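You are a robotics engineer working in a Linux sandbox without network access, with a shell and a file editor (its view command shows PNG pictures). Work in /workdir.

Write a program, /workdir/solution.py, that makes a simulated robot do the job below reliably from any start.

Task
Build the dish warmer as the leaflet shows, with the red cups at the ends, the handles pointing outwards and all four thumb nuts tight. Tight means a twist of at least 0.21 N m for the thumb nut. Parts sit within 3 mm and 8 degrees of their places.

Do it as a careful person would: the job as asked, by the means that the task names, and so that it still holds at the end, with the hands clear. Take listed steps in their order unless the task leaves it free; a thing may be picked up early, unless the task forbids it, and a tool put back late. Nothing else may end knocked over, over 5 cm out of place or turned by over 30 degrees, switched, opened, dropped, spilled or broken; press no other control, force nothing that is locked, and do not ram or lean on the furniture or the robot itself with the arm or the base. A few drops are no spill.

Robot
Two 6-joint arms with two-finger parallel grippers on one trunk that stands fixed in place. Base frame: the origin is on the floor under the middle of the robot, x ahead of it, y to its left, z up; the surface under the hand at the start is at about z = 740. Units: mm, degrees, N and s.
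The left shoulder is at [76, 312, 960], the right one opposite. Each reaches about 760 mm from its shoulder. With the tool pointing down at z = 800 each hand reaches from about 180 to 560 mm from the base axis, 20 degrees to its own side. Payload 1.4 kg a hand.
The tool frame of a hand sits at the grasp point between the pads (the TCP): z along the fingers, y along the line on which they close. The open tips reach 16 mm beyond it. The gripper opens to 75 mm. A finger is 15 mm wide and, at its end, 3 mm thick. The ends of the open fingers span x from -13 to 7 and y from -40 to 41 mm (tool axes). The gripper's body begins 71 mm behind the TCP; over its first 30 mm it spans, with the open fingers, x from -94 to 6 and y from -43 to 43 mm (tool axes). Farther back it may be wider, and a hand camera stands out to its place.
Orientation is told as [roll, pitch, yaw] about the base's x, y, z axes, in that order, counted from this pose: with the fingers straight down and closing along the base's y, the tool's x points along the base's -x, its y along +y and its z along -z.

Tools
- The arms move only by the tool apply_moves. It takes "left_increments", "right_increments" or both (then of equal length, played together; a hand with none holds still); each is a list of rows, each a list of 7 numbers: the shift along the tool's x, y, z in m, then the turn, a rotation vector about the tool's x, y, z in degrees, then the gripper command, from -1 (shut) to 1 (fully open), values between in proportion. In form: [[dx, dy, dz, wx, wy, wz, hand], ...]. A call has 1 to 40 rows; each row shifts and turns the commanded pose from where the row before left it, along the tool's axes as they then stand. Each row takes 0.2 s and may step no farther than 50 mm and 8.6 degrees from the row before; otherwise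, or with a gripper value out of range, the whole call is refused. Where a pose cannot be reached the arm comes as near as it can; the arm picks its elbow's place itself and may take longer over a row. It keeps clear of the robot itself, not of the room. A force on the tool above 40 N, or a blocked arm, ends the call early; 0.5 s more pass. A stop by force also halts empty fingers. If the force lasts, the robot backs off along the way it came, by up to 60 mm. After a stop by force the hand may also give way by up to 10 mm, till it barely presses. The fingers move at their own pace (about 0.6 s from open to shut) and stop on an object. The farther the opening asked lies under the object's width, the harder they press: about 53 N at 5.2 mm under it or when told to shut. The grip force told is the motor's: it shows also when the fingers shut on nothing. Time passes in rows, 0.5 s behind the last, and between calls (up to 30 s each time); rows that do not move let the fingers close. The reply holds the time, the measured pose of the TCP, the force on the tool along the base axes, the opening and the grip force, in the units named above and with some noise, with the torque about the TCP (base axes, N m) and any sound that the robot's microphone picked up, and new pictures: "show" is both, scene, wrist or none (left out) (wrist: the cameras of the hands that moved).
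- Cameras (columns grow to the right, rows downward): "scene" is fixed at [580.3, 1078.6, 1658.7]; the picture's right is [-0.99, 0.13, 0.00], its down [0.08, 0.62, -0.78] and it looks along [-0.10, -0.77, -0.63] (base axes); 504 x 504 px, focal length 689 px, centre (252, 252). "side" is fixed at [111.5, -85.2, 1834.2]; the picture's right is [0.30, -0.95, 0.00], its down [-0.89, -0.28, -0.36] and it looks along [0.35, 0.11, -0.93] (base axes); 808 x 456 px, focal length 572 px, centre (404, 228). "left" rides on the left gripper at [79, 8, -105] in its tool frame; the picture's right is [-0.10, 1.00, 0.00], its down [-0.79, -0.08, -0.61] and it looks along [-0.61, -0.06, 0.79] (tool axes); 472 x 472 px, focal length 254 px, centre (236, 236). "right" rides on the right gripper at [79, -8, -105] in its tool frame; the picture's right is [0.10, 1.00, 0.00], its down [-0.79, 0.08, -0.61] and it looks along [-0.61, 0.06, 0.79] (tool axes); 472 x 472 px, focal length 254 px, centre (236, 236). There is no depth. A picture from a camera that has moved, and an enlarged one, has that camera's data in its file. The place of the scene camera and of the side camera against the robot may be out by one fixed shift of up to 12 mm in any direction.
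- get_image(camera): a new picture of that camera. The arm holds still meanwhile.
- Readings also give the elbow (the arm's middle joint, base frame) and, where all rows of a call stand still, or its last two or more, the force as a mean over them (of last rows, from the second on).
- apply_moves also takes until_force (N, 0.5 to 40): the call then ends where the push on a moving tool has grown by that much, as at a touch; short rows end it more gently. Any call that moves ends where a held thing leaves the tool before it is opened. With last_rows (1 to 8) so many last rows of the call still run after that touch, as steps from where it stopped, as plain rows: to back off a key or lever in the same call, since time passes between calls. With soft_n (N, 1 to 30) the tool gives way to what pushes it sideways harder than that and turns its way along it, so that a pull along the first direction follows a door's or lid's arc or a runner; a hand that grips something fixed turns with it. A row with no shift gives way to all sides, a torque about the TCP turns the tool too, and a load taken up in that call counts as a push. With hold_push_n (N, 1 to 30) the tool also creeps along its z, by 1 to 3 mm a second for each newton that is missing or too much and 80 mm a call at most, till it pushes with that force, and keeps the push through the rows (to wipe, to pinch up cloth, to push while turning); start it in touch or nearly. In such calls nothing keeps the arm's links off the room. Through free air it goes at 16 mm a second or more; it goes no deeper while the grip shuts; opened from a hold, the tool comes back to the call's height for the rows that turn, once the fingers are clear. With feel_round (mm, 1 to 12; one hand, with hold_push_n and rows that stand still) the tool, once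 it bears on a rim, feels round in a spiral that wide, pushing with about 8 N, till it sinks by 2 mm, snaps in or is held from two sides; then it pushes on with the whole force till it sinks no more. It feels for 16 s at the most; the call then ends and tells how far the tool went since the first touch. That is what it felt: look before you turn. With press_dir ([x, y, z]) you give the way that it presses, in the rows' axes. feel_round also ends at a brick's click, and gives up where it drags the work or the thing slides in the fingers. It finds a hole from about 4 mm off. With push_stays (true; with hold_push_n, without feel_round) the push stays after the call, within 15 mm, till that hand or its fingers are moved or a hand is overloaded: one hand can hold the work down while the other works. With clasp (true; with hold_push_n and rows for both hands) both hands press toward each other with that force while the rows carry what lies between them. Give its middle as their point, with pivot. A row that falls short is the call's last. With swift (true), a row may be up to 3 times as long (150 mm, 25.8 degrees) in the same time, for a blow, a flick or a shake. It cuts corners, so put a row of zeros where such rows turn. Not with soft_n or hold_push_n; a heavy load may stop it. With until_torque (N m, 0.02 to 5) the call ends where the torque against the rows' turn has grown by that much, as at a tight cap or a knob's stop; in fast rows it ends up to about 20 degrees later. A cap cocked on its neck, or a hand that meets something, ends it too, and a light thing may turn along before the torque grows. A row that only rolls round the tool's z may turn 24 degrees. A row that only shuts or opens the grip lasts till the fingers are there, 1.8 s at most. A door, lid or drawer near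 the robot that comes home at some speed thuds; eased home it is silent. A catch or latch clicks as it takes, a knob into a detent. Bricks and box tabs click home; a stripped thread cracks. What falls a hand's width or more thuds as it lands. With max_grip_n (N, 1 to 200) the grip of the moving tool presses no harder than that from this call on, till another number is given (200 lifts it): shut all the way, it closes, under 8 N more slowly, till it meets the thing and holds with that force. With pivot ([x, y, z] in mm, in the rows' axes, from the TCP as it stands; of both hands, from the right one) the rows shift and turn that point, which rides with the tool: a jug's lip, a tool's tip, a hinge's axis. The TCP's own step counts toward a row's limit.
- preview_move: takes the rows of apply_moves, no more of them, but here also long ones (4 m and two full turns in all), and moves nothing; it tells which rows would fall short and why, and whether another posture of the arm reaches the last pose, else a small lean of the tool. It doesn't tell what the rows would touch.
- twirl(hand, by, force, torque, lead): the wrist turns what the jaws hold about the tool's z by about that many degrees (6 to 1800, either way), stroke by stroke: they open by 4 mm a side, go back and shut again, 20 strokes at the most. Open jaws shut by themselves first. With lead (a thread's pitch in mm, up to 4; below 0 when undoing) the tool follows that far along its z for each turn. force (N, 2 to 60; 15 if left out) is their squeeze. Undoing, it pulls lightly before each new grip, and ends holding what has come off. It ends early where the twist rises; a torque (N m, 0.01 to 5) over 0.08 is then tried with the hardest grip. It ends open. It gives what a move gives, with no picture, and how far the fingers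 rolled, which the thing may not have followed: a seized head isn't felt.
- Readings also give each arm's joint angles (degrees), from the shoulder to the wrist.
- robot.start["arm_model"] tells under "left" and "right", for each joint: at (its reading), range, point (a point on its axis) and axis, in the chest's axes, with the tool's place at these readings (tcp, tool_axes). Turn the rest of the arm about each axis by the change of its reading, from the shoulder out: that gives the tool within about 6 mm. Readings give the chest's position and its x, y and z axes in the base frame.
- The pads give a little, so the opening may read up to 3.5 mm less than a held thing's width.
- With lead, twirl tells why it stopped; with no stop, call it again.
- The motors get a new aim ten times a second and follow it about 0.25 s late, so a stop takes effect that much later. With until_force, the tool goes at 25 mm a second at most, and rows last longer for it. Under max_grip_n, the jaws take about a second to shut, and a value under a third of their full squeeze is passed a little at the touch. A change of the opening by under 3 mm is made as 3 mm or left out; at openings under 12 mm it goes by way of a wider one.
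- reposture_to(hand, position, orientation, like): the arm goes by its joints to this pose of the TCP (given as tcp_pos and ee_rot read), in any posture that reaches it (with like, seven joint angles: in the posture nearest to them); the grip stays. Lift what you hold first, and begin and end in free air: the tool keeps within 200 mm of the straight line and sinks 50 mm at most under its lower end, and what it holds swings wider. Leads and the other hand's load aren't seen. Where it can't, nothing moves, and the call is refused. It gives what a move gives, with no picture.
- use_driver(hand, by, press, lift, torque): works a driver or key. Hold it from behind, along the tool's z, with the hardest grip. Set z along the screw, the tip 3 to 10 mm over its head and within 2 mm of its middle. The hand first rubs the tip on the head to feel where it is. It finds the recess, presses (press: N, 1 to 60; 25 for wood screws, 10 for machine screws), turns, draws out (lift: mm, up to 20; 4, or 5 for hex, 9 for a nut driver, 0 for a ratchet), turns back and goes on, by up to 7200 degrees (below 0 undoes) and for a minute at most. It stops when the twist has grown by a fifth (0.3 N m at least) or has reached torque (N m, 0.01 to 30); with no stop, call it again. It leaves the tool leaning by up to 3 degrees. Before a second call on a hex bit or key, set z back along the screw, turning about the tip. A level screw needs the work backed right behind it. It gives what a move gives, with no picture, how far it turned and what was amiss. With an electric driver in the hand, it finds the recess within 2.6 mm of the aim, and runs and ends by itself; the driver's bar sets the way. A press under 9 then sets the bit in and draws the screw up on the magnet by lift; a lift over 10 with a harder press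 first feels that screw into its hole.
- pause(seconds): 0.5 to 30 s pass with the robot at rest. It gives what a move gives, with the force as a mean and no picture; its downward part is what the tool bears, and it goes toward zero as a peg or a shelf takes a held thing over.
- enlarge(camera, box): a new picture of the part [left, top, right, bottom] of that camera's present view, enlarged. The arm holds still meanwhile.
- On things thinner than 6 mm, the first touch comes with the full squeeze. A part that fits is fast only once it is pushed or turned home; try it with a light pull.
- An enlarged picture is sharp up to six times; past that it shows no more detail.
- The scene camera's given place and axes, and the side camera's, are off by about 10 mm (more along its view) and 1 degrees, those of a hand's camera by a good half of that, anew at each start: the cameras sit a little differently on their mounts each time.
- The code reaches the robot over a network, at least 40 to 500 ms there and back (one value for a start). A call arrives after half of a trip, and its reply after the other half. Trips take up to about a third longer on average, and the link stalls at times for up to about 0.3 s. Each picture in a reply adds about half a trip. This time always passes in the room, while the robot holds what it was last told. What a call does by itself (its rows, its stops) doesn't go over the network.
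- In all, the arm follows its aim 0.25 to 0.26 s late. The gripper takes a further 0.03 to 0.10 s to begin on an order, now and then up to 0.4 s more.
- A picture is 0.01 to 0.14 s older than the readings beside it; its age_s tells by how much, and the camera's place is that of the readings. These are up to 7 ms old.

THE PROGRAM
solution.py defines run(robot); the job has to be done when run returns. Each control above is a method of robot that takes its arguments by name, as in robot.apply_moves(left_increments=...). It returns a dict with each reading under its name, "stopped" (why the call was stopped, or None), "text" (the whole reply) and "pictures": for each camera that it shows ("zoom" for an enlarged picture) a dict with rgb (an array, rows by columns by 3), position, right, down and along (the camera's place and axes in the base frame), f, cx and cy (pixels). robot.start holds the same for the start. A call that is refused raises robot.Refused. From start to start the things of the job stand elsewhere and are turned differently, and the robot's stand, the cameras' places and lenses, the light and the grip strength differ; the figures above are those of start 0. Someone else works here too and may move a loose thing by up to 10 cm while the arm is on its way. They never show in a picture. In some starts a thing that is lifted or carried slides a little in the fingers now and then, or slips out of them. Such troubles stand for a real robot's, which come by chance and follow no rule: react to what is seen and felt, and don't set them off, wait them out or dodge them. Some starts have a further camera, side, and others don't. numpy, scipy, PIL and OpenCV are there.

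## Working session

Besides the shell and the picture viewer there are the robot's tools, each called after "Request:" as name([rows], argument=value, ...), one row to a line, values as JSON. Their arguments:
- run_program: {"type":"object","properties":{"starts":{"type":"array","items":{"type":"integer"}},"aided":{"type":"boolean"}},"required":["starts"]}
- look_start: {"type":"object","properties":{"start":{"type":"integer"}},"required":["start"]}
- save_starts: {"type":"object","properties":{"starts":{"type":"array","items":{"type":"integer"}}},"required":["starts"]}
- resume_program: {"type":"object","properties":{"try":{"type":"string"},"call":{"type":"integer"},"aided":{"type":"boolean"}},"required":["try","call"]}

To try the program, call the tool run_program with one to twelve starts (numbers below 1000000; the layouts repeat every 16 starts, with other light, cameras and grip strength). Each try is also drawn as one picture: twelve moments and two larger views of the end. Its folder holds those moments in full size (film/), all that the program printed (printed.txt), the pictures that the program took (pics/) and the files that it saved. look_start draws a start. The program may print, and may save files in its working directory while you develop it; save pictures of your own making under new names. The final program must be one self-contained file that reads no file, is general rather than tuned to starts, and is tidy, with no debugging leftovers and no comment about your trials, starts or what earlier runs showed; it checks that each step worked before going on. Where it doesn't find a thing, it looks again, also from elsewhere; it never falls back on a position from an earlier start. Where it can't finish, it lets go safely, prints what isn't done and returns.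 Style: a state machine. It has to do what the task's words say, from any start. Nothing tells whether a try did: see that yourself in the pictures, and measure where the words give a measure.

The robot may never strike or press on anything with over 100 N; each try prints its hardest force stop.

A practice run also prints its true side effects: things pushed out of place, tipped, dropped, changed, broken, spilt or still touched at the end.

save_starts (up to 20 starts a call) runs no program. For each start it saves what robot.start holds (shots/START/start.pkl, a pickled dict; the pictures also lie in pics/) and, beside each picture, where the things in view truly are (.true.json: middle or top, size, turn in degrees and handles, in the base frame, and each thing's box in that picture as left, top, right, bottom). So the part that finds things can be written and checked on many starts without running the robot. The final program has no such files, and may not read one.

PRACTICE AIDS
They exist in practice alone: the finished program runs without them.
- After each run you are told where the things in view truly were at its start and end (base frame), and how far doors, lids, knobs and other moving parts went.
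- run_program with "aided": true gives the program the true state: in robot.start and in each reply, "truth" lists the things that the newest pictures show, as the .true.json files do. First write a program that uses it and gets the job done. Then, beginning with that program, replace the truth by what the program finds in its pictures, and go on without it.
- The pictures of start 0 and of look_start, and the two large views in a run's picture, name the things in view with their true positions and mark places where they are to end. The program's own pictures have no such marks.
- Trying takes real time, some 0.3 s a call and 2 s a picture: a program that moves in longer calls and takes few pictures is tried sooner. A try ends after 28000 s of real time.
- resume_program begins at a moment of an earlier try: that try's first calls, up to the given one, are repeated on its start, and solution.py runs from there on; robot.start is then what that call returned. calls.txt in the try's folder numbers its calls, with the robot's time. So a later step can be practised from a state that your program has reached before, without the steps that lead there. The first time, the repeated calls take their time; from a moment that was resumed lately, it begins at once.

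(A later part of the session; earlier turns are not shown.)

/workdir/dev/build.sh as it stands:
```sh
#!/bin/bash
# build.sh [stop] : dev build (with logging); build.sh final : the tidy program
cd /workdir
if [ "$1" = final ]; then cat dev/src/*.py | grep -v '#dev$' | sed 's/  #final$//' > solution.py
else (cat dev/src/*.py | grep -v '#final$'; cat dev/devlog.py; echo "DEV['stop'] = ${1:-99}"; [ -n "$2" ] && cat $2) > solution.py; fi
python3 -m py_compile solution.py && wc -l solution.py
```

Request:
run_program(starts=[155,139])

```text
start 155: the program ran to its end; ended at 341 s after 177 calls; force stops 0; side effects: none; picture: runs/044_start155/film.png
truly, at the start (base frame, mm): warmer base middle [504.0, -53.0, 792.0], turned -90.0 degrees; top grid middle [654.0, -60.0, 746.0], turned -92.0 degrees; candle cup middle [369.0, 316.0, 750.0], turned -130.0 degrees; tea light middle [573.0, 379.0, 756.0], turned 32.0 degrees; candle cup middle [469.0, 434.0, 756.0], turned -172.0 degrees; tea light middle [536.0, 320.0, 756.0], turned -90.0 degrees; candle cup middle [489.0, 181.0, 758.0], turned -90.0 degrees; tea light middle [536.0, 250.0, 756.0], turned -90.0 degrees; candle cup middle [391.0, 196.0, 750.0], turned -21.0 degrees; tea light middle [643.0, 206.0, 748.0], turned -98.0 degrees; china pillar middle [662.0, 394.0, 749.0], turned -90.0 degrees; china pillar middle [593.0, 320.0, 775.0], turned -90.0 degrees; china pillar middle [595.0, 115.0, 749.0], turned -29.0 degrees; china pillar middle [568.0, 199.0, 775.0], turned 92.0 degrees; wooden handle middle [549.0, -273.0, 756.0], turned 95.0 degrees; wooden handle middle [552.0, -377.0, 756.0], turned -90.0 degrees
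truly, at the end (base frame, mm): warmer base middle [349.0, -18.0, 792.0], turned -88.0 degrees; top grid middle [654.0, -60.0, 746.0], turned -92.0 degrees; candle cup middle [366.0, -107.0, 764.0], turned -127.0 degrees; tea light middle [573.0, 379.0, 756.0], turned 32.0 degrees; candle cup middle [362.0, -47.0, 764.0], turned 64.0 degrees; tea light middle [536.0, 320.0, 756.0], turned -90.0 degrees; candle cup middle [361.0, 13.0, 764.0], turned 53.0 degrees; tea light middle [536.0, 250.0, 756.0], turned -90.0 degrees; candle cup middle [358.0, 73.0, 764.0], turned 155.0 degrees; tea light middle [643.0, 206.0, 748.0], turned -98.0 degrees; china pillar middle [662.0, 394.0, 749.0], turned -90.0 degrees; china pillar middle [593.0, 320.0, 775.0], turned -90.0 degrees; china pillar middle [595.0, 115.0, 749.0], turned -29.0 degrees; china pillar middle [568.0, 199.0, 775.0], turned 92.0 degrees; wooden handle middle [549.0, -273.0, 756.0], turned 95.0 degrees; wooden handle middle [552.0, -377.0, 756.0], turned -90.0 degrees
Not done: tea light, tea light, tea light, tea light, snuffer, pillar, pillar, pillar, pillar, grid, handle, handle, thumb nut, thumb nut, thumb nut, thumb nut

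start 139: the program ran to its end; ended at 305 s after 167 calls; force stops 0; side effects: none; picture: runs/044_start139/film.png
truly, at the start (base frame, mm): warmer base middle [504.0, -53.0, 792.0], turned -90.0 degrees; top grid middle [654.0, -60.0, 746.0], turned -92.0 degrees; candle cup middle [369.0, 316.0, 750.0], turned -130.0 degrees; tea light middle [573.0, 379.0, 756.0], turned 32.0 degrees; candle cup middle [469.0, 434.0, 756.0], turned -172.0 degrees; tea light middle [536.0, 320.0, 756.0], turned -90.0 degrees; candle cup middle [489.0, 181.0, 758.0], turned -90.0 degrees; tea light middle [536.0, 250.0, 756.0], turned -90.0 degrees; candle cup middle [391.0, 196.0, 750.0], turned -21.0 degrees; tea light middle [643.0, 206.0, 748.0], turned -98.0 degrees; china pillar middle [662.0, 394.0, 749.0], turned -90.0 degrees; china pillar middle [593.0, 320.0, 775.0], turned -90.0 degrees; china pillar middle [595.0, 115.0, 749.0], turned -29.0 degrees; china pillar middle [568.0, 199.0, 775.0], turned 92.0 degrees; wooden handle middle [549.0, -273.0, 756.0], turned 96.0 degrees; wooden handle middle [552.0, -377.0, 756.0], turned -89.0 degrees
truly, at the end (base frame, mm): warmer base middle [347.0, -8.0, 792.0], turned -87.0 degrees; top grid middle [654.0, -60.0, 746.0], turned -92.0 degrees; candle cup middle [355.0, 83.0, 764.0], turned 77.0 degrees; tea light middle [573.0, 382.0, 756.0], turned 31.0 degrees; candle cup middle [361.0, -38.0, 764.0], turned 66.0 degrees; tea light middle [535.0, 324.0, 756.0], turned -91.0 degrees; candle cup middle [358.0, 23.0, 764.0], turned 56.0 degrees; tea light middle [533.0, 254.0, 756.0], turned -91.0 degrees; candle cup middle [364.0, -97.0, 764.0], turned -16.0 degrees; tea light middle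 [643.0, 206.0, 748.0], turned -98.0 degrees; china pillar middle [662.0, 394.0, 749.0], turned -90.0 degrees; china pillar middle [592.0, 323.0, 775.0], turned -91.0 degrees; china pillar middle [595.0, 115.0, 749.0], turned -29.0 degrees; china pillar middle [564.0, 203.0, 775.0], turned 90.0 degrees; wooden handle middle [549.0, -273.0, 756.0], turned 96.0 degrees; wooden handle middle [552.0, -377.0, 756.0], turned -89.0 degrees
Not done: tea light, tea light, tea light, tea light, snuffer, pillar, pillar, pillar, pillar, grid, handle, handle, thumb nut, thumb nut, thumb nut, thumb nut
```

```bash
cd /workdir; for d in runs/044_*; do echo $d; grep -nE "SETBACK|CRASH|  plan |found|gripped|checked" $d/log.txt | cut -c1-150; done
```

```text
runs/044_start139
53:  found board 0.73 [ 518. -376.  748.] tilt 0 head -0
54:  found board 0.70 [536. 276. 748.] tilt 0 head -1
55:  found thumb nut 0.87 [ 443. -346.  755.] tilt 0 head 0
56:  found thumb nut 0.85 [ 446. -286.  755.] tilt 0 head 0
57:  found thumb nut 0.83 [ 423. -479.  755.] tilt 0 head 0
58:  found thumb nut 0.83 [ 444. -406.  755.] tilt 0 head 0
59:  found pillar 0.83 [598. 104. 750.] tilt 90 head 151
60:  found handle 0.82 [ 552. -306.  753.] tilt 0 head 95
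61:  found handle 0.82 [ 550. -369.  753.] tilt 0 head -90
62:  found tea light 0.81 [545. 239. 756.] tilt 0 head 0
63:  found grid 0.80 [657. -74. 746.] tilt 0 head 87
64:  found red cup 0.79 [375. 308. 750.] tilt 0 head -0
65:  found pillar 0.79 [576. 187. 776.] tilt 0 head 0
66:  found tea light 0.79 [585. 367. 756.] tilt 0 head -0
67:  found pillar 0.79 [603. 308. 776.] tilt 0 head 0
68:  found blue cup 0.79 [480. 425. 756.] tilt 15 head -0
69:  found snuffer 0.78 [ 596. -523.  752.] tilt 90 head 4
70:  found tea light 0.77 [546. 308. 756.] tilt 0 head 0
71:  found pillar 0.77 [670. 380. 750.] tilt 90 head 89
72:  found blue cup 0.77 [497. 168. 758.] tilt 0 head -0
73:  found red cup 0.76 [396. 187. 750.] tilt 0 head 0
74:  found tea light 0.70 [648. 193. 748.] tilt 0 head 0
87:    gripped [7.8, 7.5] 8
100:  plan red cup left 0.01 direct [375. 308. 750.] lean 0/0 put [358.  75. 778.]
107:    gripped [46.0] 47
137:  checked red cup True [ 0.34  0.28 -0.4  -0.22  0.29 -0.  ]
140:  plan blue cup left 0.02 direct [497. 168. 758.] lean 0/0 put [360.  16. 778.]
146:    gripped [46.0] 47
171:  checked blue cup True [ 0.18 -0.21 -0.23  0.01  0.42  0.  ]
174:  plan blue cup left 0.02 direct [480. 425. 756.] lean 4/15 put [360. -43. 778.]
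180:    gripped [46.0] 47
211:  checked blue cup True [ 0.79 -1.27 -0.79 -0.07 -0.55  0.  ]
214:  plan red cup left 0.05 direct [396. 187. 750.] lean 0/0 put [ 364. -106.  778.]
220:    gripped [45.2] 47
255:  checked red cup True [ 0.4   0.45  0.47  0.01 -0.34  0.  ]
runs/044_start155
53:  found board 0.73 [ 518. -377.  748.] tilt 0 head -0
54:  found board 0.70 [537. 275. 748.] tilt 0 head -1
55:  found thumb nut 0.86 [ 444. -346.  755.] tilt 0 head -0
56:  found thumb nut 0.82 [ 444. -286.  755.] tilt 0 head -0
57:  found thumb nut 0.82 [ 423. -479.  755.] tilt 0 head 0
58:  found thumb nut 0.81 [ 444. -406.  755.] tilt 0 head -0
59:  found handle 0.81 [ 551. -308.  753.] tilt 0 head 94
60:  found tea light 0.80 [547. 238. 756.] tilt 0 head 0
61:  found pillar 0.80 [600. 101. 750.] tilt 90 head 151
62:  found tea light 0.79 [587. 367. 756.] tilt 0 head 0
63:  found handle 0.79 [ 550. -370.  753.] tilt 0 head -90
64:  found tea light 0.79 [548. 308. 756.] tilt 0 head 0
65:  found pillar 0.78 [605. 309. 776.] tilt 0 head 0
66:  found grid 0.77 [657. -75. 746.] tilt 0 head 87
67:  found pillar 0.77 [578. 185. 776.] tilt 0 head 0
68:  found blue cup 0.76 [481. 425. 756.] tilt 15 head -145
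69:  found snuffer 0.76 [ 594. -524.  752.] tilt 90 head 4
70:  found blue cup 0.75 [496. 170. 758.] tilt 0 head -0
71:  found red cup 0.74 [398. 187. 750.] tilt 0 head 0
72:  found pillar 0.73 [670. 381. 750.] tilt 90 head 89
73:  found tea light 0.68 [649. 194. 748.] tilt 0 head 0
74:  found red cup 0.66 [372. 310. 754.] tilt 12 head 72
88:    gripped [7.6, 7.6] 8
101:  plan red cup left 0.01 direct [398. 187. 750.] lean 0/0 put [362.  64. 778.]
108:    gripped [45.2] 47
133:  checked red cup True [ 0.34  0.22 -0.29 -0.17  0.24 -0.  ]
136:  plan blue cup left 0.02 direct [496. 170. 758.] lean 0/0 put [362.   5. 778.]
142:    gripped [45.8] 47
172:  checked blue cup True [ 0.26 -0.18 -0.31 -0.12  0.76 -0.  ]
175:  plan blue cup left 0.03 direct [481. 425. 756.] lean 4/15 put [361. -55. 778.]
181:    gripped [45.8] 47
206:  checked blue cup True [-0.67 -0.64 -0.94 -0.17 -0.73 -0.  ]
209:  plan red cup left 0.08 direct [372. 310. 754.] lean 13/23 put [ 362. -114.  778.]
213:SETBACK the red cup is not where it was
225:  plan red cup left 0.06 direct [375. 307. 750.] lean 0/0 put [ 364. -117.  778.]
231:    gripped [45.6] 47
266:  checked red cup True [ 1.01  0.19  0.01 -0.21  0.32  0.  ]
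```

```bash
cd /workdir; cp -r dev/src /tmp/src_044; dev/build.sh final; grep -nE "#dev|#final|\blog\(|DEV|shot\(|checkpoint|open\(|pickle|truth" solution.py; awk 'length>110' solution.py | wc -l; python3 -m pyflakes solution.py 2>&1 | head; sed -n 1,420p solution.py
```

```text
2415 solution.py
447:# The range of each colour in log(red / green), log(blue / green) and log(green).
482:        logs = np.log(cv2.GaussianBlur(self.rgb, (0, 0), 0.8).astype(np.float32) + 4)
1
python3.13: No module named pyflakes
"""Builds the dish warmer of the leaflet with two arms.

Units are mm and degrees, and a pose is a 4 x 4 matrix in the robot's base frame. The file goes
from geometry over vision, arm control and planning to the job itself, which is a state machine.
"""
import itertools
from contextlib import suppress
from copy import copy
from dataclasses import dataclass, replace
from enum import Enum, auto
from functools import cached_property, lru_cache

import cv2
import numpy as np
from scipy.optimize import least_squares
from scipy.spatial import ConvexHull
from scipy.spatial.transform import Rotation

# ---------------------------------------------------------------- poses

X, Y, Z = np.eye(3)
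RAD = np.pi / 180
TABLE = 740.0
HANDS = ("left", "right")
DOWN = np.diag([-1.0, 1.0, -1.0])


def unit(v):
    return v / np.maximum(np.linalg.norm(v, axis=-1, keepdims=True), 1e-9)


def rot(vector):
    """Rotation matrices of rotation vectors."""
    matrices = Rotation.from_rotvec(np.reshape(vector, (-1, 3)) * RAD).as_matrix()
    return matrices.reshape(np.shape(vector) + (3,))


def rotvec(matrix):
    return Rotation.from_matrix(matrix).as_rotvec() / RAD


def pose(position=(0, 0, 0), rotation=np.eye(3)):
    """One pose, or a stack of them."""
    position, rotation = np.asarray(position, float), np.asarray(rotation, float)
    out = np.zeros(np.broadcast_shapes(position.shape[:-1], rotation.shape[:-2]) + (4, 4))
    out[..., :3, :3], out[..., :3, 3], out[..., 3, 3] = rotation, position, 1
    return out


def spin(angle, axis=Z):
    return pose(rotation=rot(np.multiply.outer(angle, axis)))


def inv(frame):
    return np.linalg.inv(frame)


def place(frame, points):
    """Points given in a frame (or a stack of frames), in that frame's parent."""
    return np.asarray(points, float) @ np.swapaxes(frame[..., :3, :3], -1, -2) + (
        frame[..., None, :3, 3] if np.ndim(points) > 1 else frame[..., :3, 3])


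def nudged(frame, step):
    """The frame shifted by step[:3] and turned about its own origin by step[3:]."""
    return pose(frame[:3, 3] + step[..., :3], rot(step[..., 3:]) @ frame[:3, :3])


def shifted(frame, shift):
    return pose(frame[..., :3, 3] + shift, frame[..., :3, :3])


def gap(frame, other):
    """The step that nudges the frame onto the other one."""
    turn = rotvec(other[..., :3, :3] @ np.swapaxes(frame[..., :3, :3], -1, -2))
    return np.concatenate([other[..., :3, 3] - frame[..., :3, 3], turn], -1)


def close(frame, other, distance, degrees):
    step = gap(frame, other)
    return np.linalg.norm(step[:3]) < distance and np.linalg.norm(step[3:]) < degrees


def angle(a, b):
    return np.degrees(np.arccos(np.clip(np.sum(unit(a) * unit(b), -1), -1, 1)))


def swing(a, b):
    """The shortest rotation vector that turns direction a onto direction b."""
    return unit(np.cross(a, b)) * angle(a, b)


def heading(frame):
    return np.degrees(np.arctan2(frame[1, 0], frame[0, 0]))


def wrap(degrees):
    return (degrees + 180) % 360 - 180


def spread(across, up, tilt, turn):
    """Covariance of a pose from its standard deviations."""
    return np.diag(np.square([across, across, up, tilt, tilt, turn], dtype=float))


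# ---------------------------------------------------------------- shapes

PLANES = 14
NOTHING = np.zeros((0, PLANES, 4))


def hull(points):
    """The convex solid round the points, as rows [n, d] with n.x + d <= 0 inside."""
    planes = np.unique(ConvexHull(points).equations.round(5) + 0.0, axis=0)
    return np.resize(planes, (PLANES, 4))


def corners(low, high):
    return np.array(list(itertools.product(*zip(low, high))), float)


def disc(radius, z, count=12):
    turn = np.arange(count) * 2 * np.pi / count
    return np.c_[radius * np.cos(turn), radius * np.sin(turn), np.full(count, z)]


def clearance(points, radii, solids, enough, floor=TABLE):
    """How far each ball stays from the solids and the table, counted up to enough."""
    radii = np.broadcast_to(radii, points.shape[:-1])
    out = np.minimum(points[..., 2] - radii - floor, enough).ravel()
    balls = np.c_[points.reshape(-1, 3), radii.ravel()].astype(np.float32)
    box = np.c_[corners(balls[:, :3].min(0), balls[:, :3].max(0)), np.ones(8)]
    apart = (solids @ box.T > enough + radii.max()).all(2).any(1)
    for solid in solids[~apart].astype(np.float32):
        near, close, far = np.arange(len(balls)), balls, -np.inf
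        for plane in solid[np.argsort(-solid[:, :3] @ balls[0, :3] - solid[:, 3])]:
            far = np.maximum(far, close @ np.append(plane[:3], np.float32(-1)) + plane[3])
            keep = far < enough
            near, close, far = near[keep], close[keep], far[keep]
            if not len(near):
                break
        out[near] = np.minimum(out[near], far)
    return out.reshape(radii.shape)


def hidden(points, eye, solids, shrink=0.0):
    """Whether a solid stands between the eye and each of the points."""
    if not len(solids) or not len(points):
        return np.zeros(len(points), bool)
    ends = solids @ np.c_[np.vstack([eye, corners(points.min(0), points.max(0))]), np.ones(9)].T
    planes = solids[~(ends > 0).all(2).any(1)].reshape(-1, 4)
    if not len(planes):
        return np.zeros(len(points), bool)
    at_point = (points @ planes[:, :3].T + planes[:, 3] + shrink).reshape(len(points), -1, PLANES)
    slope = (planes[:, :3] @ eye + planes[:, 3] + shrink).reshape(-1, PLANES) - at_point
    cut = -at_point / np.where(slope == 0, 1e-9, slope)
    enter = np.where(slope < 0, cut, 0).max(-1)
    leave = np.where(slope >= 0, cut, 1).min(-1)
    return ((leave - enter) * np.linalg.norm(eye - points, axis=1)[:, None] > 1.5).any(-1)


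class Shape:
    """A rigid thing: the edges that a camera sees of it and the convex solids that it fills."""

    def __init__(self, pitch, tolerance=0.1):
        self.pitch, self.tolerance = pitch, tolerance
        self.grazing = 0.12               # the sine of the flattest angle under which a face shows
        self.edges = np.zeros((0, 15))    # point, tangent, both faces, bevel, shading, weight
        self.flanks = np.zeros((0, 6))    # point on an upright axis, radius, its slope, weight
        self.solids = NOTHING
        self.skin = np.zeros((0, 3))      # the corners of the solids
        self.core = np.zeros((0, 3))      # points well inside them

    def _stations(self, length):
        count = max(1, round(length / self.pitch))
        return (np.arange(count) + 0.5) / count

    def edge(self, points, tangent, face, other, bevel=0.0, shading=0, weight=1.0):
        """Shading is 1 where the first face looks brighter than the other, -1 where darker."""
        columns = [np.broadcast_to(v, points.shape) for v in (points, tangent, face, other)]
        rest = np.tile([bevel, shading, weight], (len(points), 1))
        self.edges = np.vstack([self.edges, np.hstack(columns + [rest])])

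    def line(self, start, end, face, other, **looks):
        start, way = np.array(start, float), np.subtract(end, start)
        self.edge(start + np.outer(self._stations(np.linalg.norm(way)), way), unit(way),
                  face, other, **looks)

    def circle(self, centre, radius, face, other, **looks):
        """The faces are given by their outward and upward parts."""
        out = disc(1, 0, max(12, len(self._stations(2 * np.pi * radius))))
        self.edge(centre + radius * out, np.cross(Z, out), unit(face[0] * out + face[1] * Z),
                  unit(other[0] * out + other[1] * Z), **looks)

    def flank(self, foot, radius, top, top_radius, weight=1.0):
        """The smooth side of an upright cone or cylinder."""
        height = top - foot[2]
        self.flanks = np.vstack([self.flanks] + [
            [*(foot + s * height * Z), radius + s * (top_radius - radius),
             (top_radius - radius) / height, weight] for s in self._stations(height)])

    def solid(self, points):
        self.solids = np.concatenate([self.solids, hull(points)[None]])
        self.skin = np.vstack([self.skin, points])
        middle = np.mean(points, 0)
        self.core = np.vstack([self.core, middle, middle + 0.75 * (points - middle)])

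    def drum(self, centre, radius, low, high, top_radius=None):
        self.solid(np.vstack([disc(radius, low), disc(top_radius or radius, high)]) + centre)

    def bar(self, low, high, bevel, along=(0, 1, 2), **looks):
        """A box, with its edges along the given axes."""
        self.solid(corners(low, high))
        for axis in along:
            b, c = (axis + 1) % 3, (axis + 2) % 3
            for sb, sc in itertools.product((-1, 1), repeat=2):
                start = np.array(low, float)
                start[b], start[c] = (high if sb > 0 else low)[b], (high if sc > 0 else low)[c]
                end = start.copy()
                start[axis], end[axis] = low[axis] + bevel, high[axis] - bevel
                self.line(start, end, sb * np.eye(3)[b], sc * np.eye(3)[c], bevel=bevel, **looks)

    def carrying(self, things):
        """This shape, in sight of which the things stand upright where their frames say."""
        shape = copy(self)
        shape.patches = self.patches
        for thing in things:
            edges, flanks = thing.kind.shape.edges.copy(), thing.kind.shape.flanks.copy()
            edges[:, :12] = edges[:, :12] @ np.kron(np.eye(4), thing.frame[:3, :3].T)
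            edges[:, :3] += thing.frame[:3, 3]
            flanks[:, :3] += thing.frame[:3, 3]
            shape.edges, shape.flanks = np.vstack([shape.edges, edges]), np.vstack([shape.flanks, flanks])
            shape.solids = np.concatenate([shape.solids, thing.solids])
        return shape

    @cached_property
    def patches(self):
        """Points on the surface, a little way in from its edges, and their normals."""
        point, a, b = self.edges[:, :3], self.edges[:, 6:9], self.edges[:, 9:12]
        inset, cosine = 1.6 + self.edges[:, 12:13], np.sum(a * b, 1, keepdims=True)
        crease = cosine[:, 0] < 0.9
        out = disc(1, 0)
        flank = self.flanks[:, None, :3] + self.flanks[:, None, 3:4] * out
        return (np.vstack([(point + inset * unit(cosine * a - b))[crease],
                           (point + inset * unit(cosine * b - a))[crease], *flank]),
                np.vstack([a[crease], b[crease], np.tile(out, (len(flank), 1))]))

    def solids_at(self, frame):
        return self.solids @ inv(frame)

    def outline(self, frame, eye):
        """Points, tangents, brighter sides and weights (0 if turned away) of all the edges."""
        eye = place(inv(frame), eye)
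        point, tangent, a, b = (self.edges[:, k:k + 3] for k in range(0, 12, 3))
        bevel, shading, weight = self.edges[:, 12:13], self.edges[:, 13:14], self.edges[:, 14]
        core = point - bevel * (a + b)
        sight = unit(eye - core)
        fa, fb = np.sum(a * sight, 1), np.sum(b * sight, 1)
        crease = (fa > 0) & (fb > 0)
        normal = unit(np.where(crease[:, None], a + b, abs(fb)[:, None] * a + abs(fa)[:, None] * b))
        point = core + bevel * normal
        side = np.cross(tangent, sight)
        first = np.where(fa > 0, np.sum(side * (np.sum(a * b, 1)[:, None] * a - b), 1),
                         np.sum(side * b, 1))
        bright = shading * np.sign(first)[:, None] * side
        weight = weight * (np.maximum(fa, fb) > self.grazing) * np.where(
            crease, (np.minimum(fa, fb) > 0.06) / (1 + bevel[:, 0] ** 2), 1)

        centre, radius, slope = self.flanks[:, :3], self.flanks[:, 3], self.flanks[:, 4]
        away = eye - centre
        cosine = (radius + slope * away[:, 2]) / np.maximum(np.hypot(away[:, 0], away[:, 1]), 1e-6)
        turn = np.arctan2(away[:, 1], away[:, 0]) + np.outer([1, -1], np.arccos(cosine.clip(-1, 1)))
        out = np.stack([np.cos(turn), np.sin(turn), 0 * turn], -1)
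        point = np.vstack([point, *(centre + radius[:, None] * out)])
        tangent = np.vstack([tangent, *unit(slope[:, None] * out + Z)])
        bright = np.vstack([bright, *(0 * out)])
        length = np.minimum(1, 2 * np.hypot(*unit(away)[:, :2].T))
        weight = np.r_[weight, np.tile(self.flanks[:, 5] * length * (abs(cosine) < 0.95), 2)]
        rotation = frame[:3, :3].T
        return place(frame, point), tangent @ rotation, bright @ rotation, weight


# ---------------------------------------------------------------- the parts

ORIGIN = np.zeros(3)
UP, UNDER, OUT, IN = (0, 1), (0, -1), (1, 0), (-1, 0)
PLATE, SHOULDER, ROD_TOP = 14.4, 91.4, 105.0    # over its shoulder a rod is a thin threaded stud
RODS = np.array([[x, y, 0.0] for x in (-145, 145) for y in (45, -45)])
RINGS = np.array([[x, 12, 0.0] for x in (-90, -30, 30, 90)])
PEG = np.array([0, -44, 0.0])


def base_shape():
    """The origin lies on the table under the plate's middle, and x runs along the plate."""
    shape = Shape(3.0, 0.25)
    shape.solid(corners((-165, -65, 0), (165, 65, PLATE)))
    for s in (-1, 1):
        shape.line((-162, 65 * s, PLATE), (162, 65 * s, PLATE), Z, s * Y, bevel=3.0)
        shape.line((165 * s, -62, PLATE), (165 * s, 62, PLATE), Z, s * X, bevel=3.0)
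    for ring, (radius, wall) in itertools.product(RINGS, ((24.2, IN), (27.7, OUT))):
        shape.circle(ring + (PLATE + 4) * Z, radius, UP, wall, shading=1)
        shape.circle(ring + PLATE * Z, radius, UNDER, wall, shading=1, weight=0.6)
    for rod in RODS:
        shape.flank(rod + (PLATE + 2) * Z, 3.95, ROD_TOP - 3, 3.95, weight=0.7)
        shape.circle(rod + ROD_TOP * Z, 3.0, UP, (1, 1), weight=0.5)
        shape.drum(rod, 4.1, PLATE, ROD_TOP)
    shape.flank(PEG + PLATE * Z, 3.95, PLATE + 13, 3.95)
    shape.drum(PEG, 4.1, PLATE, PLATE + 14)
    return shape


def round_shape(radius, height, holes=(0.0, 0.0)):
    """A drum about its middle, with holes in its top and bottom."""
    shape = Shape(2.0)
    shape.grazing = min(shape.grazing, 2 / height)
    for hole, z, face in zip(holes, (height / 2, -height / 2), (UP, UNDER)):
        shape.circle(z * Z, radius, face, OUT)
        if hole:
            shape.circle(z * Z, hole, face, face)
    shape.flank(-height / 2 * Z, radius, height / 2, radius)
    shape.drum(ORIGIN, radius, -height / 2, height / 2)
    return shape


def nut_shape():
    """A fluted disc on a boss; the origin lies at half its height."""
    shape = Shape(1.5)
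    shape.circle(7 * Z, 13.3, UP, OUT)
    shape.circle(7 * Z, 4.1, UP, UP, weight=2)
    shape.circle(-2.1 * Z, 13.3, UNDER, OUT, weight=0.7)
    shape.circle(-7 * Z, 7.9, UNDER, OUT)
    shape.circle(-7 * Z, 4.1, UNDER, UNDER)
    shape.flank(-1 * Z, 13.8, 6, 13.8, weight=0.5)
    shape.drum(ORIGIN, 13.8, -2.1, 7)
    shape.drum(ORIGIN, 7.9, -7, -2.1)
    return shape


def snuffer_shape():
    """The origin lies where the straight foot goes over into the cone."""
    shape = Shape(1.5)
    shape.circle(-12 * Z, 12.0, UNDER, OUT)
    shape.circle(-12 * Z, 4.5, UNDER, UNDER)
    profile = [(-12, 12.0), (0, 12.0), (18, 4.0), (23, 5.5)]
    for (low, radius), (high, top_radius) in zip(profile, profile[1:]):
        shape.flank(low * Z, radius, high, top_radius)
    shape.circle(23 * Z, 5.5, (0.4, 1), (1, -0.3))
    shape.drum(ORIGIN, 12.0, -12, 0)
    shape.drum(ORIGIN, 12.0, 0, 25, 4.0)
    return shape


def grid_shape():
    """Its ends count for more than its long bars, which look the same all along."""
    shape = Shape(1.5)
    for rod, s in itertools.product(RODS, (-1, 1)):
        shape.circle(rod + 6 * s * Z, 4.75, (0, s), (0, s))
    shape.pitch = 3.0
    for x in (-145, 145):
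        shape.bar((x - 11, -60, -6), (x + 11, 60, 6), 0.0)
    shape.pitch = 12.0
    for y in (-56, -19, 19, 56):
        shape.bar((-134, y - 4, -6), (134, y + 4, 6), 0.6, along=[0])
    return shape


def handle_shape():
    """The origin lies in the middle of the bar with the holes, and x points to the grip."""
    shape = Shape(3.0)
    shape.bar((-11, -60, -5), (11, 60, 5), 0.0)
    shape.bar((36.5, -40, -5), (52, 40, 11), 3.0)
    for s in (-1, 1):
        shape.bar((11, 32 * s - 5, -5), (36.5, 32 * s + 5, 5), 0.6, along=[0])
        shape.circle(45 * s * Y + 5 * Z, 4.75, UP, UP)
        shape.circle(45 * s * Y - 5 * Z, 4.75, UNDER, UNDER)
    return shape


def board_shape(length, pegs):
    """One of the boards that the parts are laid out on; the origin lies in its top."""
    shape = Shape(5.0)
    shape.solid(corners((-95, -length / 2, -8), (95, length / 2, 0)))
    for s in (-1, 1):
        shape.line((95 * s, -length / 2, 0), (95 * s, length / 2, 0), Z, s * X, shading=1)
        shape.line((-95, s * length / 2, 0), (95, s * length / 2, 0), Z, s * Y, shading=1)
    for peg in np.array(pegs, float):
        shape.flank(peg, 3.5, 10, 3.5, weight=2)
        shape.drum(peg, 4.5, 0, 12)
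    return shape


def finger_outline(opening):
    """The dark outline of both fingers as the hand's camera sees it, in the tool's frame."""
    shape = Shape(1.5)
    back = [(6.2, 3.1, 13.4), (6.2, 7.5, -11.6), (6.3, 11.6, -21.6), (6.3, 18.0, -36.5)]
    face = [(-9.0, 0.1, 11.4), (-22.0, 0.4, -2.8), (-30.0, 1.0, -11.8)]
    tip = [(7.3, 0.6, 14.1), (7.3, 2.5, 14.1)]
    for s in (-1, 1):
        for line, outside, count in ((back, s * Y, 1), (face, -s * Y, 1), (tip, Z, 6)):
            points = (np.array(line) + opening / 2 * Y) * [1, s, 1]
            for start, end in zip(points, points[1:]):
                shape.line(start, end, outside, (X - Z + outside) / 3, shading=1, weight=count)
    return shape


# A finger at some places along the tool's z: how far it reaches to -x, and how thick it is.
FINGER = np.array([(-71.0, -94.0, 15.0), (-47.0, -64.0, 23.0), (-11.6, -30.0, 7.5), (16.0, -6.0, 2.7)])
FINGER_BACK = 6.3


def hand_screens(opening):
    """The solids of a hand that block the sight of its own camera, in the tool's frame."""
    pieces = [corners((-100, -55, -200), (8, 55, -64))]
    for s, k in itertools.product((-1, 1), range(3)):
        pieces.append([(x, s * (opening / 2 + y), z + 0.8) for z, far, thick in FINGER[k:k + 2]
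                       for x, y in ((FINGER_BACK + 0.8, -0.8), (FINGER_BACK + 0.8, thick + 0.8),
                                    (far - 0.8, -0.8), (far - 0.8, 3))])
    return np.array([hull(piece) for piece in pieces])
```

```bash
cd /workdir; sed -n 420,660p solution.py; sed -n '/^def solids_of/,/choosing grasps/p' solution.py | head -130
```

```text
@lru_cache(maxsize=None)
def hand_balls():
    """Balls that make up the shut hand, its camera and its wrist: [x, y, z, radius, finger]."""
    balls = [(79, 0, -105, 20, 0), (40, 0, -122, 16, 0), (-44, 0, -125, 48, 0), (-44, 0, -170, 66, 0)]
    balls += [(x, y, -85, 14, 0) for x in np.linspace(-83, -5, 5) for y in np.linspace(-34, 34, 4)]
    balls += [(-83, y, -60, 13, 0) for y in (-25, 0, 25)]
    for z in (14.6, 11, 7, 2, -4, -11, -19, -28, -38, -49, -61):
        far, thick = (np.interp(z, FINGER[:, 0], FINGER[:, k]) for k in (1, 2))
        radius = thick / 2
        count = int((FINGER_BACK - far) / max(5, 1.5 * radius)) + 1
        balls += [(x, s * radius, z, radius, s) for s in (-1, 1)
                  for x in np.linspace(far + radius, FINGER_BACK - radius, count)]
    return np.array(balls)


def hand_clearance(tools, opening, solids, enough):
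    """How far the hand stays from everything at each of its poses."""
    balls = hand_balls()
    apart = np.reshape(opening, (-1, 1)) / 2 * tools[:, :3, 1]
    points = place(tools, balls[:, :3]) + balls[:, 4:] * apart[:, None]
    return clearance(points, balls[:, 3], solids, enough).min(-1)

# ---------------------------------------------------------------- fitting shapes to pictures

RANDOM = np.random.default_rng(0)

# The range of each colour in log(red / green), log(blue / green) and log(green).
COLOURS = {
    "red": ((0.42, -0.52, 0), (3, 0.2, 6)),
    "blue": ((-0.9, -0.05, 0), (0.12, 3, 6)),
    "green": ((-0.9, -0.6, 0), (0.0, -0.12, 6)),
    "white": ((-0.12, -0.31, 4.6), (0.16, 0.1, 6)),
    "black": ((-0.05, -0.36, 0), (0.26, 0.1, 4.75)),
    "brass": ((-0.1, -5, 0), (0.8, -0.82, 6)),
    "brown": ((0.46, -0.8, 0), (0.9, -0.3, 6)),
    "pale": ((0.03, -0.52, 4.4), (0.29, -0.25, 6)),
}


class View:
    """A picture, the pose of its camera and the solids known to block its sight."""

    def __init__(self, picture, camera, screens=NOTHING):
        self.rgb = np.ascontiguousarray(picture["rgb"], np.uint8)
        self.size = np.array(self.rgb.shape[1::-1])
        self.f, self.centre = picture["f"], np.array([picture["cx"], picture["cy"]]) - 0.5
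        self.camera, self.screens = camera, screens
        self.suggestions, self._fields = {}, {}

    @cached_property
    def tone(self):
        return cv2.GaussianBlur(16 * np.sqrt(self.rgb.astype(np.float32) + 4), (0, 0), 0.8)

    @cached_property
    def halved(self):
        cx, cy = (self.centre + 0.5) / 2
        small = cv2.resize(self.rgb, None, fx=0.5, fy=0.5, interpolation=cv2.INTER_AREA)
        return View(dict(rgb=small, f=self.f / 2, cx=cx, cy=cy), self.camera, self.screens)

    @cached_property
    def hues(self):
        logs = np.log(cv2.GaussianBlur(self.rgb, (0, 0), 0.8).astype(np.float32) + 4)
        return cv2.transform(logs, np.array([[1.0, -1, 0], [0, -1, 1], [0, 1, 0]]))

    def coloured(self, colour):
        return cv2.inRange(self.hues, *COLOURS[colour])

    @property
    def eye(self):
        return self.camera[:3, 3]

    def project(self, points):
        local = (points - self.eye) @ self.camera[:3, :3]
        return self.centre + self.f * local[..., :2] / np.maximum(local[..., 2:], 1)

    def ray(self, pixels):
        local = np.insert((pixels - self.centre) / self.f, 2, 1.0, axis=-1)
        return local @ self.camera[:3, :3].T

    def on_level(self, pixels, z):
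        ray = self.ray(pixels)
        return self.eye + ray * (z - self.eye[2]) / np.minimum(ray[..., 2:], -1e-3)

    def inside(self, pixels, margin=3):
        return ((pixels >= margin) & (pixels < self.size - margin)).all(-1)

    def field(self, blur):
        """The direction of the sharp edges near each pixel, as a doubled angle."""
        if not self._fields:
            gx, gy = (cv2.Sobel(self.tone, -1, k, 1 - k) / 8 for k in (1, 0))
            xx, xy, yy = (np.einsum("ijk,ijk->ij", a, b) for a, b in ((gx, gx), (gx, gy), (gy, gy)))
            strength = np.sqrt(xx + yy)
            sharp = np.maximum(strength - cv2.GaussianBlur(strength, (0, 0), 2.5), 0)
            scale = sharp ** 2 / (sharp ** 2 + 1.5 ** 2) / (xx + yy + 1e-3)
            self._fields[0] = np.dstack([(xx - yy) * scale, 2 * xy * scale])
        if blur not in self._fields:
            self._fields[blur] = cv2.GaussianBlur(self._fields[0], (0, 0), blur) * max(1, blur / 1.3)
        return self._fields[blur]


def sample(image, pixels):
    return cv2.remap(image, np.ascontiguousarray(pixels, np.float32), None, cv2.INTER_LINEAR)


class Trace:
    """The edges of a shape where a view should show them, and how they move with its pose."""

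    def __init__(self, view, shape, frame, screens=NOTHING, most=None):
        points, tangents, bright, weight = shape.outline(frame, view.eye)
        keep = np.flatnonzero((weight > 0) & view.inside(view.project(points)))
        framed = weight[keep].sum() / max(weight.sum(), 1)
        if most and len(keep) > most:
            keep = keep[np.linspace(0, len(keep) - 1, most).astype(int)]
        if len(shape.solids) > 1:
            keep = keep[~hidden(points[keep], view.eye, shape.solids_at(frame), 1.3)]
        bare = max(len(keep), 1)
        keep = keep[~hidden(points[keep], view.eye, np.concatenate([view.screens, screens]))]
        self.seen = framed * len(keep) / bare
        self.view, self.keep, self.points, self.weight = view, keep, points[keep], weight[keep]
        self.pixels = view.project(self.points)
        axes = view.camera[:3, :3].T
        depth = (self.points - view.eye) @ axes[2]
        slant = (self.pixels - view.centre) / view.f
        shift = (axes[:2] - slant[..., None] * axes[2]) * (view.f / depth)[:, None, None]
        lever = (self.points - frame[:3, 3])[:, None]
        self.motion = np.concatenate([shift, np.cross(lever, shift) * RAD], -1)
        self.along = unit(np.einsum("nij,nj->ni", shift, tangents[keep]))
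        self.normal = self.along[:, ::-1] * [1, -1]
        self.across = np.einsum("ni,nij->nj", self.normal, self.motion)
        self.shading = np.sign(np.einsum("nj,nj->n", self.across[:, :3], bright[keep]))
        nx, ny = self.normal.T
        self.doubled = np.c_[nx * nx - ny * ny, 2 * nx * ny] * self.weight[:, None]

    def match(self, steps, blur):
        """How well the picture's edges agree with the trace after each of the steps."""
        moved = self.pixels + (steps @ self.motion.reshape(-1, 6).T).reshape(len(steps), -1, 2)
        found = sample(self.view.field(blur), moved)
        return found.reshape(len(steps), -1) @ self.doubled.ravel() / self.weight.sum()

    def peaks(self, reach):
        """Offsets along the normals, and strengths, of the edges within reach of the trace."""
        offsets = np.arange(-reach - 1, reach + 1.1, 0.5)
        line = self.pixels[:, None] + offsets[:, None] * self.normal[:, None]
        tone = sum(sample(self.view.tone, line + k * self.along[:, None]) for k in (-1.5, 0, 1.5))
        slope = (tone[:, 2:] - tone[:, :-2]) / 3
        size = np.linalg.norm(slope, axis=2)
        before, here, after = size[:, :-2], size[:, 1:-1], size[:, 2:]
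        peak = (here >= before) & (here > after)
        peak &= slope[:, 1:-1].sum(2) * self.shading[:, None] >= 0
        fine = 0.25 * (before - after) / np.minimum(before - 2 * here + after, -1e-6)
        strength = peak * here ** 2 / (here ** 2 + 4.0 ** 2)
        return offsets[2:-2] + fine.clip(-0.25, 0.25), strength


@dataclass
class Fit:
    frame: np.ndarray
    information: np.ndarray    # what the pictures alone tell about the pose
    support: float             # share of the visible edges that were found
    seen: float                # share of the edges that were visible
    evidence: float = 0.0      # how many edge points were found
    vagueness: float = 0.0     # by what share the thing's size may be out

    @property
    def merit(self):
        return self.support * min(1, 0.5 + self.seen)


def search(view, shape, frame, doubt, screens):
    """Tries many poses within the doubt, ever closer round the best ones."""
    trace = Trace(view, shape, frame, screens, most=130)
    if len(trace.keep) < 8:
        return frame
    root = np.linalg.cholesky(doubt)
    stretch = trace.across @ root
    sizes, ways = np.linalg.eigh(stretch.T @ stretch / len(stretch))
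    sizes, ways = np.sqrt(np.maximum(sizes, 1e-6)), root @ ways
    blurs = [b for b in (8, 5, 3, 2, 1.3) if b <= max(2, sizes.max() / 2)]
    count = int(np.clip(30 * np.prod(np.maximum(1, sizes / blurs[0])), 400, 4000))
    tries = RANDOM.normal(size=(count, 6)) * 1.2 * (sizes > 0.5)
    for blur in blurs:
        for _ in range(2):
            score = trace.match(tries @ ways.T, blur) - 0.004 * np.sum(tries ** 2, 1)
            best = tries[np.argsort(-score)[:25]]
            shake = RANDOM.normal(size=(250, 6)) * np.minimum(0.7 * blur / sizes, 0.5)
            tries = np.vstack([best, np.repeat(best, 10, 0) + shake * (sizes > 0.5)])
    return nudged(frame, ways @ best[0])


def fit(view, shape, guess, doubt, screens, frame):
    """Draws a shape from a start near the guess onto the edges of a view."""
    prior = np.linalg.inv(doubt)
    for reach, widths in ((6, (2.5, 1.8, 1.3, 1.0)), (3, (1.0, 0.8, 0.7, 0.7))):
        trace = Trace(view, shape, frame, screens, most=900)
        if len(trace.keep) < 6:
            return Fit(guess, np.zeros((6, 6)), 0.0, 0.0)
        play = shape.tolerance * view.f / np.median(np.linalg.norm(trace.points - view.eye, axis=1))
        offsets, strength = trace.peaks(reach + round(2 * play))
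        step, pull = np.zeros(6), gap(frame, guess)
        for width in np.hypot(widths, play):
            miss = offsets - (trace.across @ step)[:, None]
            share = strength * np.exp(-0.5 * (miss / width) ** 2)
            total = share.sum(1)
            trust = trace.weight * total / (total + 0.15) / (1 + width ** 2)
            target = (share * miss).sum(1) / (total + 1e-9)
            information = trace.across.T @ (trace.across * trust[:, None])
            step += np.linalg.solve(information + prior,
                                    trace.across.T @ (trust * target) + prior @ (pull - step))
        frame = nudged(frame, step)
    found = (strength * np.exp(-0.5 * miss ** 2 / (1.1 ** 2 + play ** 2))).max(1)
    evidence = found @ trace.weight
    return Fit(frame, information, evidence / trace.weight.sum(), trace.seen, evidence,
               0.15 / np.linalg.norm(np.ptp(trace.points, axis=0) + 1))


def best_fit(view, shape, guess, doubt, screens=NOTHING, searches=2):
    """The best of a fit that starts at the guess and of some that search round it first."""
    starts = [guess] + [search(view, shape, guess, doubt, screens) for _ in range(searches)]
    if searches and view.f > 2 * np.linalg.norm(guess[:3, 3] - view.eye):
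        starts.append(best_fit(view.halved, shape, guess, doubt, screens, searches).frame)
    fits = [fit(view, shape, guess, doubt, screens, start) for start in starts]
    return max(fits, key=lambda fitted: fitted.merit)


def about(eye, frame, slack):
    """The doubt about where a camera sees a thing, from the doubt about the camera's pose."""
    lever = np.eye(6)
    lever[:3, 3:] = np.cross(np.eye(3), frame[:3, 3] - eye).T * RAD
    return lever @ slack @ lever.T


def blur_of(fitted, eye, slack):
    """The doubt left by a fit: that of its edges, of the camera's pose and of the thing's size."""
    sight = np.r_[fitted.frame[:3, 3] - eye, 0, 0, 0] * fitted.vagueness
    return (2 * np.linalg.inv(fitted.information + 1e-4 * np.eye(6))
            + about(eye, fitted.frame, slack) + np.outer(sight, sight))


# ---------------------------------------------------------------- kinds of things and their seats

def solids_of(things):
    return np.concatenate([NOTHING] + [thing.solids for thing in things])


def scan(view, kind, level=0.0):
    """Resting poses at which the colours and edges of a view suggest a thing, the best first."""
    shape, found = kind.shape, []
    size = np.ptp(shape.skin, axis=0).max()
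    stride = 2 if size < 100 else 3 if size < 200 else 4
    mask = cv2.erode(view.coloured(kind.colour), np.ones((2, 2)))
    rows, columns = np.nonzero(cv2.dilate(mask, np.ones((stride ** 2 + 1,) * 2))[::stride, ::stride])
    pixels = np.c_[columns, rows] * stride
    for rest in shifted(np.array(list(kind.resting())), level * Z):
        tops = lit_patches(shape, rest)[0]
        mark = tops.mean(0) if kind in BOARDS else min(tops, key=lambda p: np.hypot(p[0], p[1]))
        spots = view.on_level(pixels, mark[2] + (4 if size < 200 else 0)) - mark
        spots = spots[(spots[:, 0] > 130) & (spots[:, 0] < 790) & (abs(spots[:, 1]) < 680)]
        cells = (spots[:, :2] // max(70, size / 2)) @ [1, 1000]
        for steps in (spots[cells == key] for key in np.unique(cells)):
            middle = steps.mean(0)
            trace = Trace(view, shape, shifted(rest, middle), most=70 if size < 200 else 120)
            if trace.seen > 0.25 and len(trace.keep) > 10:
                score = trace.match(np.c_[steps - middle, 0 * steps], stride) * min(1, 0.5 + trace.seen)
                for _ in range(2):
                    best = score.argmax()
                    found.append((score[best], shifted(rest, steps[best])))
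                    score[np.linalg.norm(steps - steps[best], axis=1) < 25] = -1
    chosen = []
    for score, frame in sorted(found, key=lambda item: -item[0])[:300]:
        near = [other for other in chosen if np.linalg.norm(frame[:3, 3] - other[:3, 3]) < 22]
        if score > 0.12 and len(near) < 3 and all(
                np.linalg.norm(gap(frame, other)[3:]) > 20 for other in near):
            chosen.append(frame)
    return chosen[:8 + 2 * kind.count]


def suggestions(view, kind, level):
    """The things of a kind that one view seems to show at about this height over the table."""
    if (kind, level) not in view.suggestions:
        view.suggestions[kind, level] = things = []
        for frame in scan(view, kind, level):
            thing = Thing(kind, frame, spread(4, 4, kind.lean, 5))
            fitted = thing.sighted(view, NOTHING, 0)
            if fitted.support > 0.52 and fitted.seen > 0.3:
                thing.update(fitted.frame, blur_of(fitted, view.eye, SLACK))
                things.append(replace(thing, merit=fitted.merit))
    return [replace(thing) for thing in view.suggestions[kind, level]]


def compatible(things, known):
    """The things of the greatest merit that can all be there together, the surest first."""
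    clash = lru_cache(maxsize=None)(Thing.overlaps)

    def admitted(order):
        found = []
        for thing in order:
            fellows = sum(other.kind is thing.kind for other in [*known, *found])
            if fellows < thing.kind.count and not any(clash(thing, other) for other in found):
                found.append(thing)
        return found

    ranked, best = sorted(things, key=lambda thing: -thing.merit), []
    for thing in ranked:
        best = max(best, admitted([thing, *best, *ranked]),
                   key=lambda found: sum(one.merit - 0.5 for one in found))
    return sorted(best, key=lambda thing: -thing.merit)


def identify(views, kinds, known, levels=(0.0,)):
    """The things of these kinds that the views show besides the known ones."""
    candidates = [thing for case in itertools.product(views, kinds, levels) for thing in suggestions(*case)]
    weighed, screens = [], solids_of(thing for thing in known if thing.kind not in BOARDS)
    for thing in sorted(candidates, key=lambda thing: -thing.merit):
        twins = [other for other in weighed if other.kind is thing.kind and other.overlaps(thing)]
        printed = thing.kind.round and (LEAFLET @ thing.frame[:, 3]).max() < 20
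        if len(twins) < 3 and not printed and not any(thing.overlaps(other) for other in known):
            thing.weigh(views, screens)
            weighed.append(thing)
    return compatible([thing for thing in weighed if thing.merit > 0.52], known)

# ---------------------------------------------------------------- the arms

STIFFNESS = np.array([1.4, 1.4, 1.4, 0.7, 0.2, 0.2])    # of the joints, in N m a degree
STRETCHED = 26.0    # the elbow's least angle; with a straighter arm the force readings go wild


class Setback(Exception):
    """A step has not gone as it was meant to."""


class Stopped(Setback):
    """The robot has ended a move early."""


class Chain:
    """An arm's kinematics as its motors read them: yaw, three pitches, wrist yaw and roll."""

    def __init__(self, model, chest):
        real = [0, 1, 3, 4, 5, 6]
        self.zero, self.limits = np.array(model["at"])[real], np.array(model["range"])[real]
        self.axes = unit(np.array(model["axis"])[real])
        self.points = np.array(model["point"])[real] + chest
        axes = Rotation.from_matrix(np.array(model["tool_axes"]).T).as_matrix()
        self.tool = pose(np.add(model["tcp"], chest), axes)
        if self.axes[5] @ axes[:, 2] < 0:    # in both arms, the roll counts the way that a nut tightens
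            self.axes[5], self.zero[5], self.limits[5] = -self.axes[5], -self.zero[5], -self.limits[5, ::-1]
        self.wrist = self.points[4] + self.axes[4] * (self.axes[4] @ (self.points[5] - self.points[4]))

    def forward(self, joints):
        out = np.eye(4)
        for k, (axis, point) in enumerate(zip(self.axes, self.points)):
            turn = rot(np.multiply.outer(joints[..., k] - self.zero[k], axis))
            out = out @ pose(point - turn @ point, turn)
        return out @ self.tool

    def inverse(self, tool, stretched=-np.inf):
        """Joint angles with the elbow up; it stays at the stretched angle where the pose is too far."""
        def about(axis, a, b):
            flat = np.sum(a * b, -1) - np.sum(a * axis, -1) * np.sum(b * axis, -1)
            return np.degrees(np.arctan2(np.sum(np.cross(a, b) * axis, -1), flat))

        def turned(axis, degrees):
            return rot(np.multiply.outer(degrees, axis))

        def flat(v):
            return v - np.multiply.outer(v @ pitch, pitch)

        yaw, pitch, _, _, swivel, roll = self.axes
        foot, shoulder, elbow, cuff = self.points[:4]
        moved = tool @ inv(self.tool)
```

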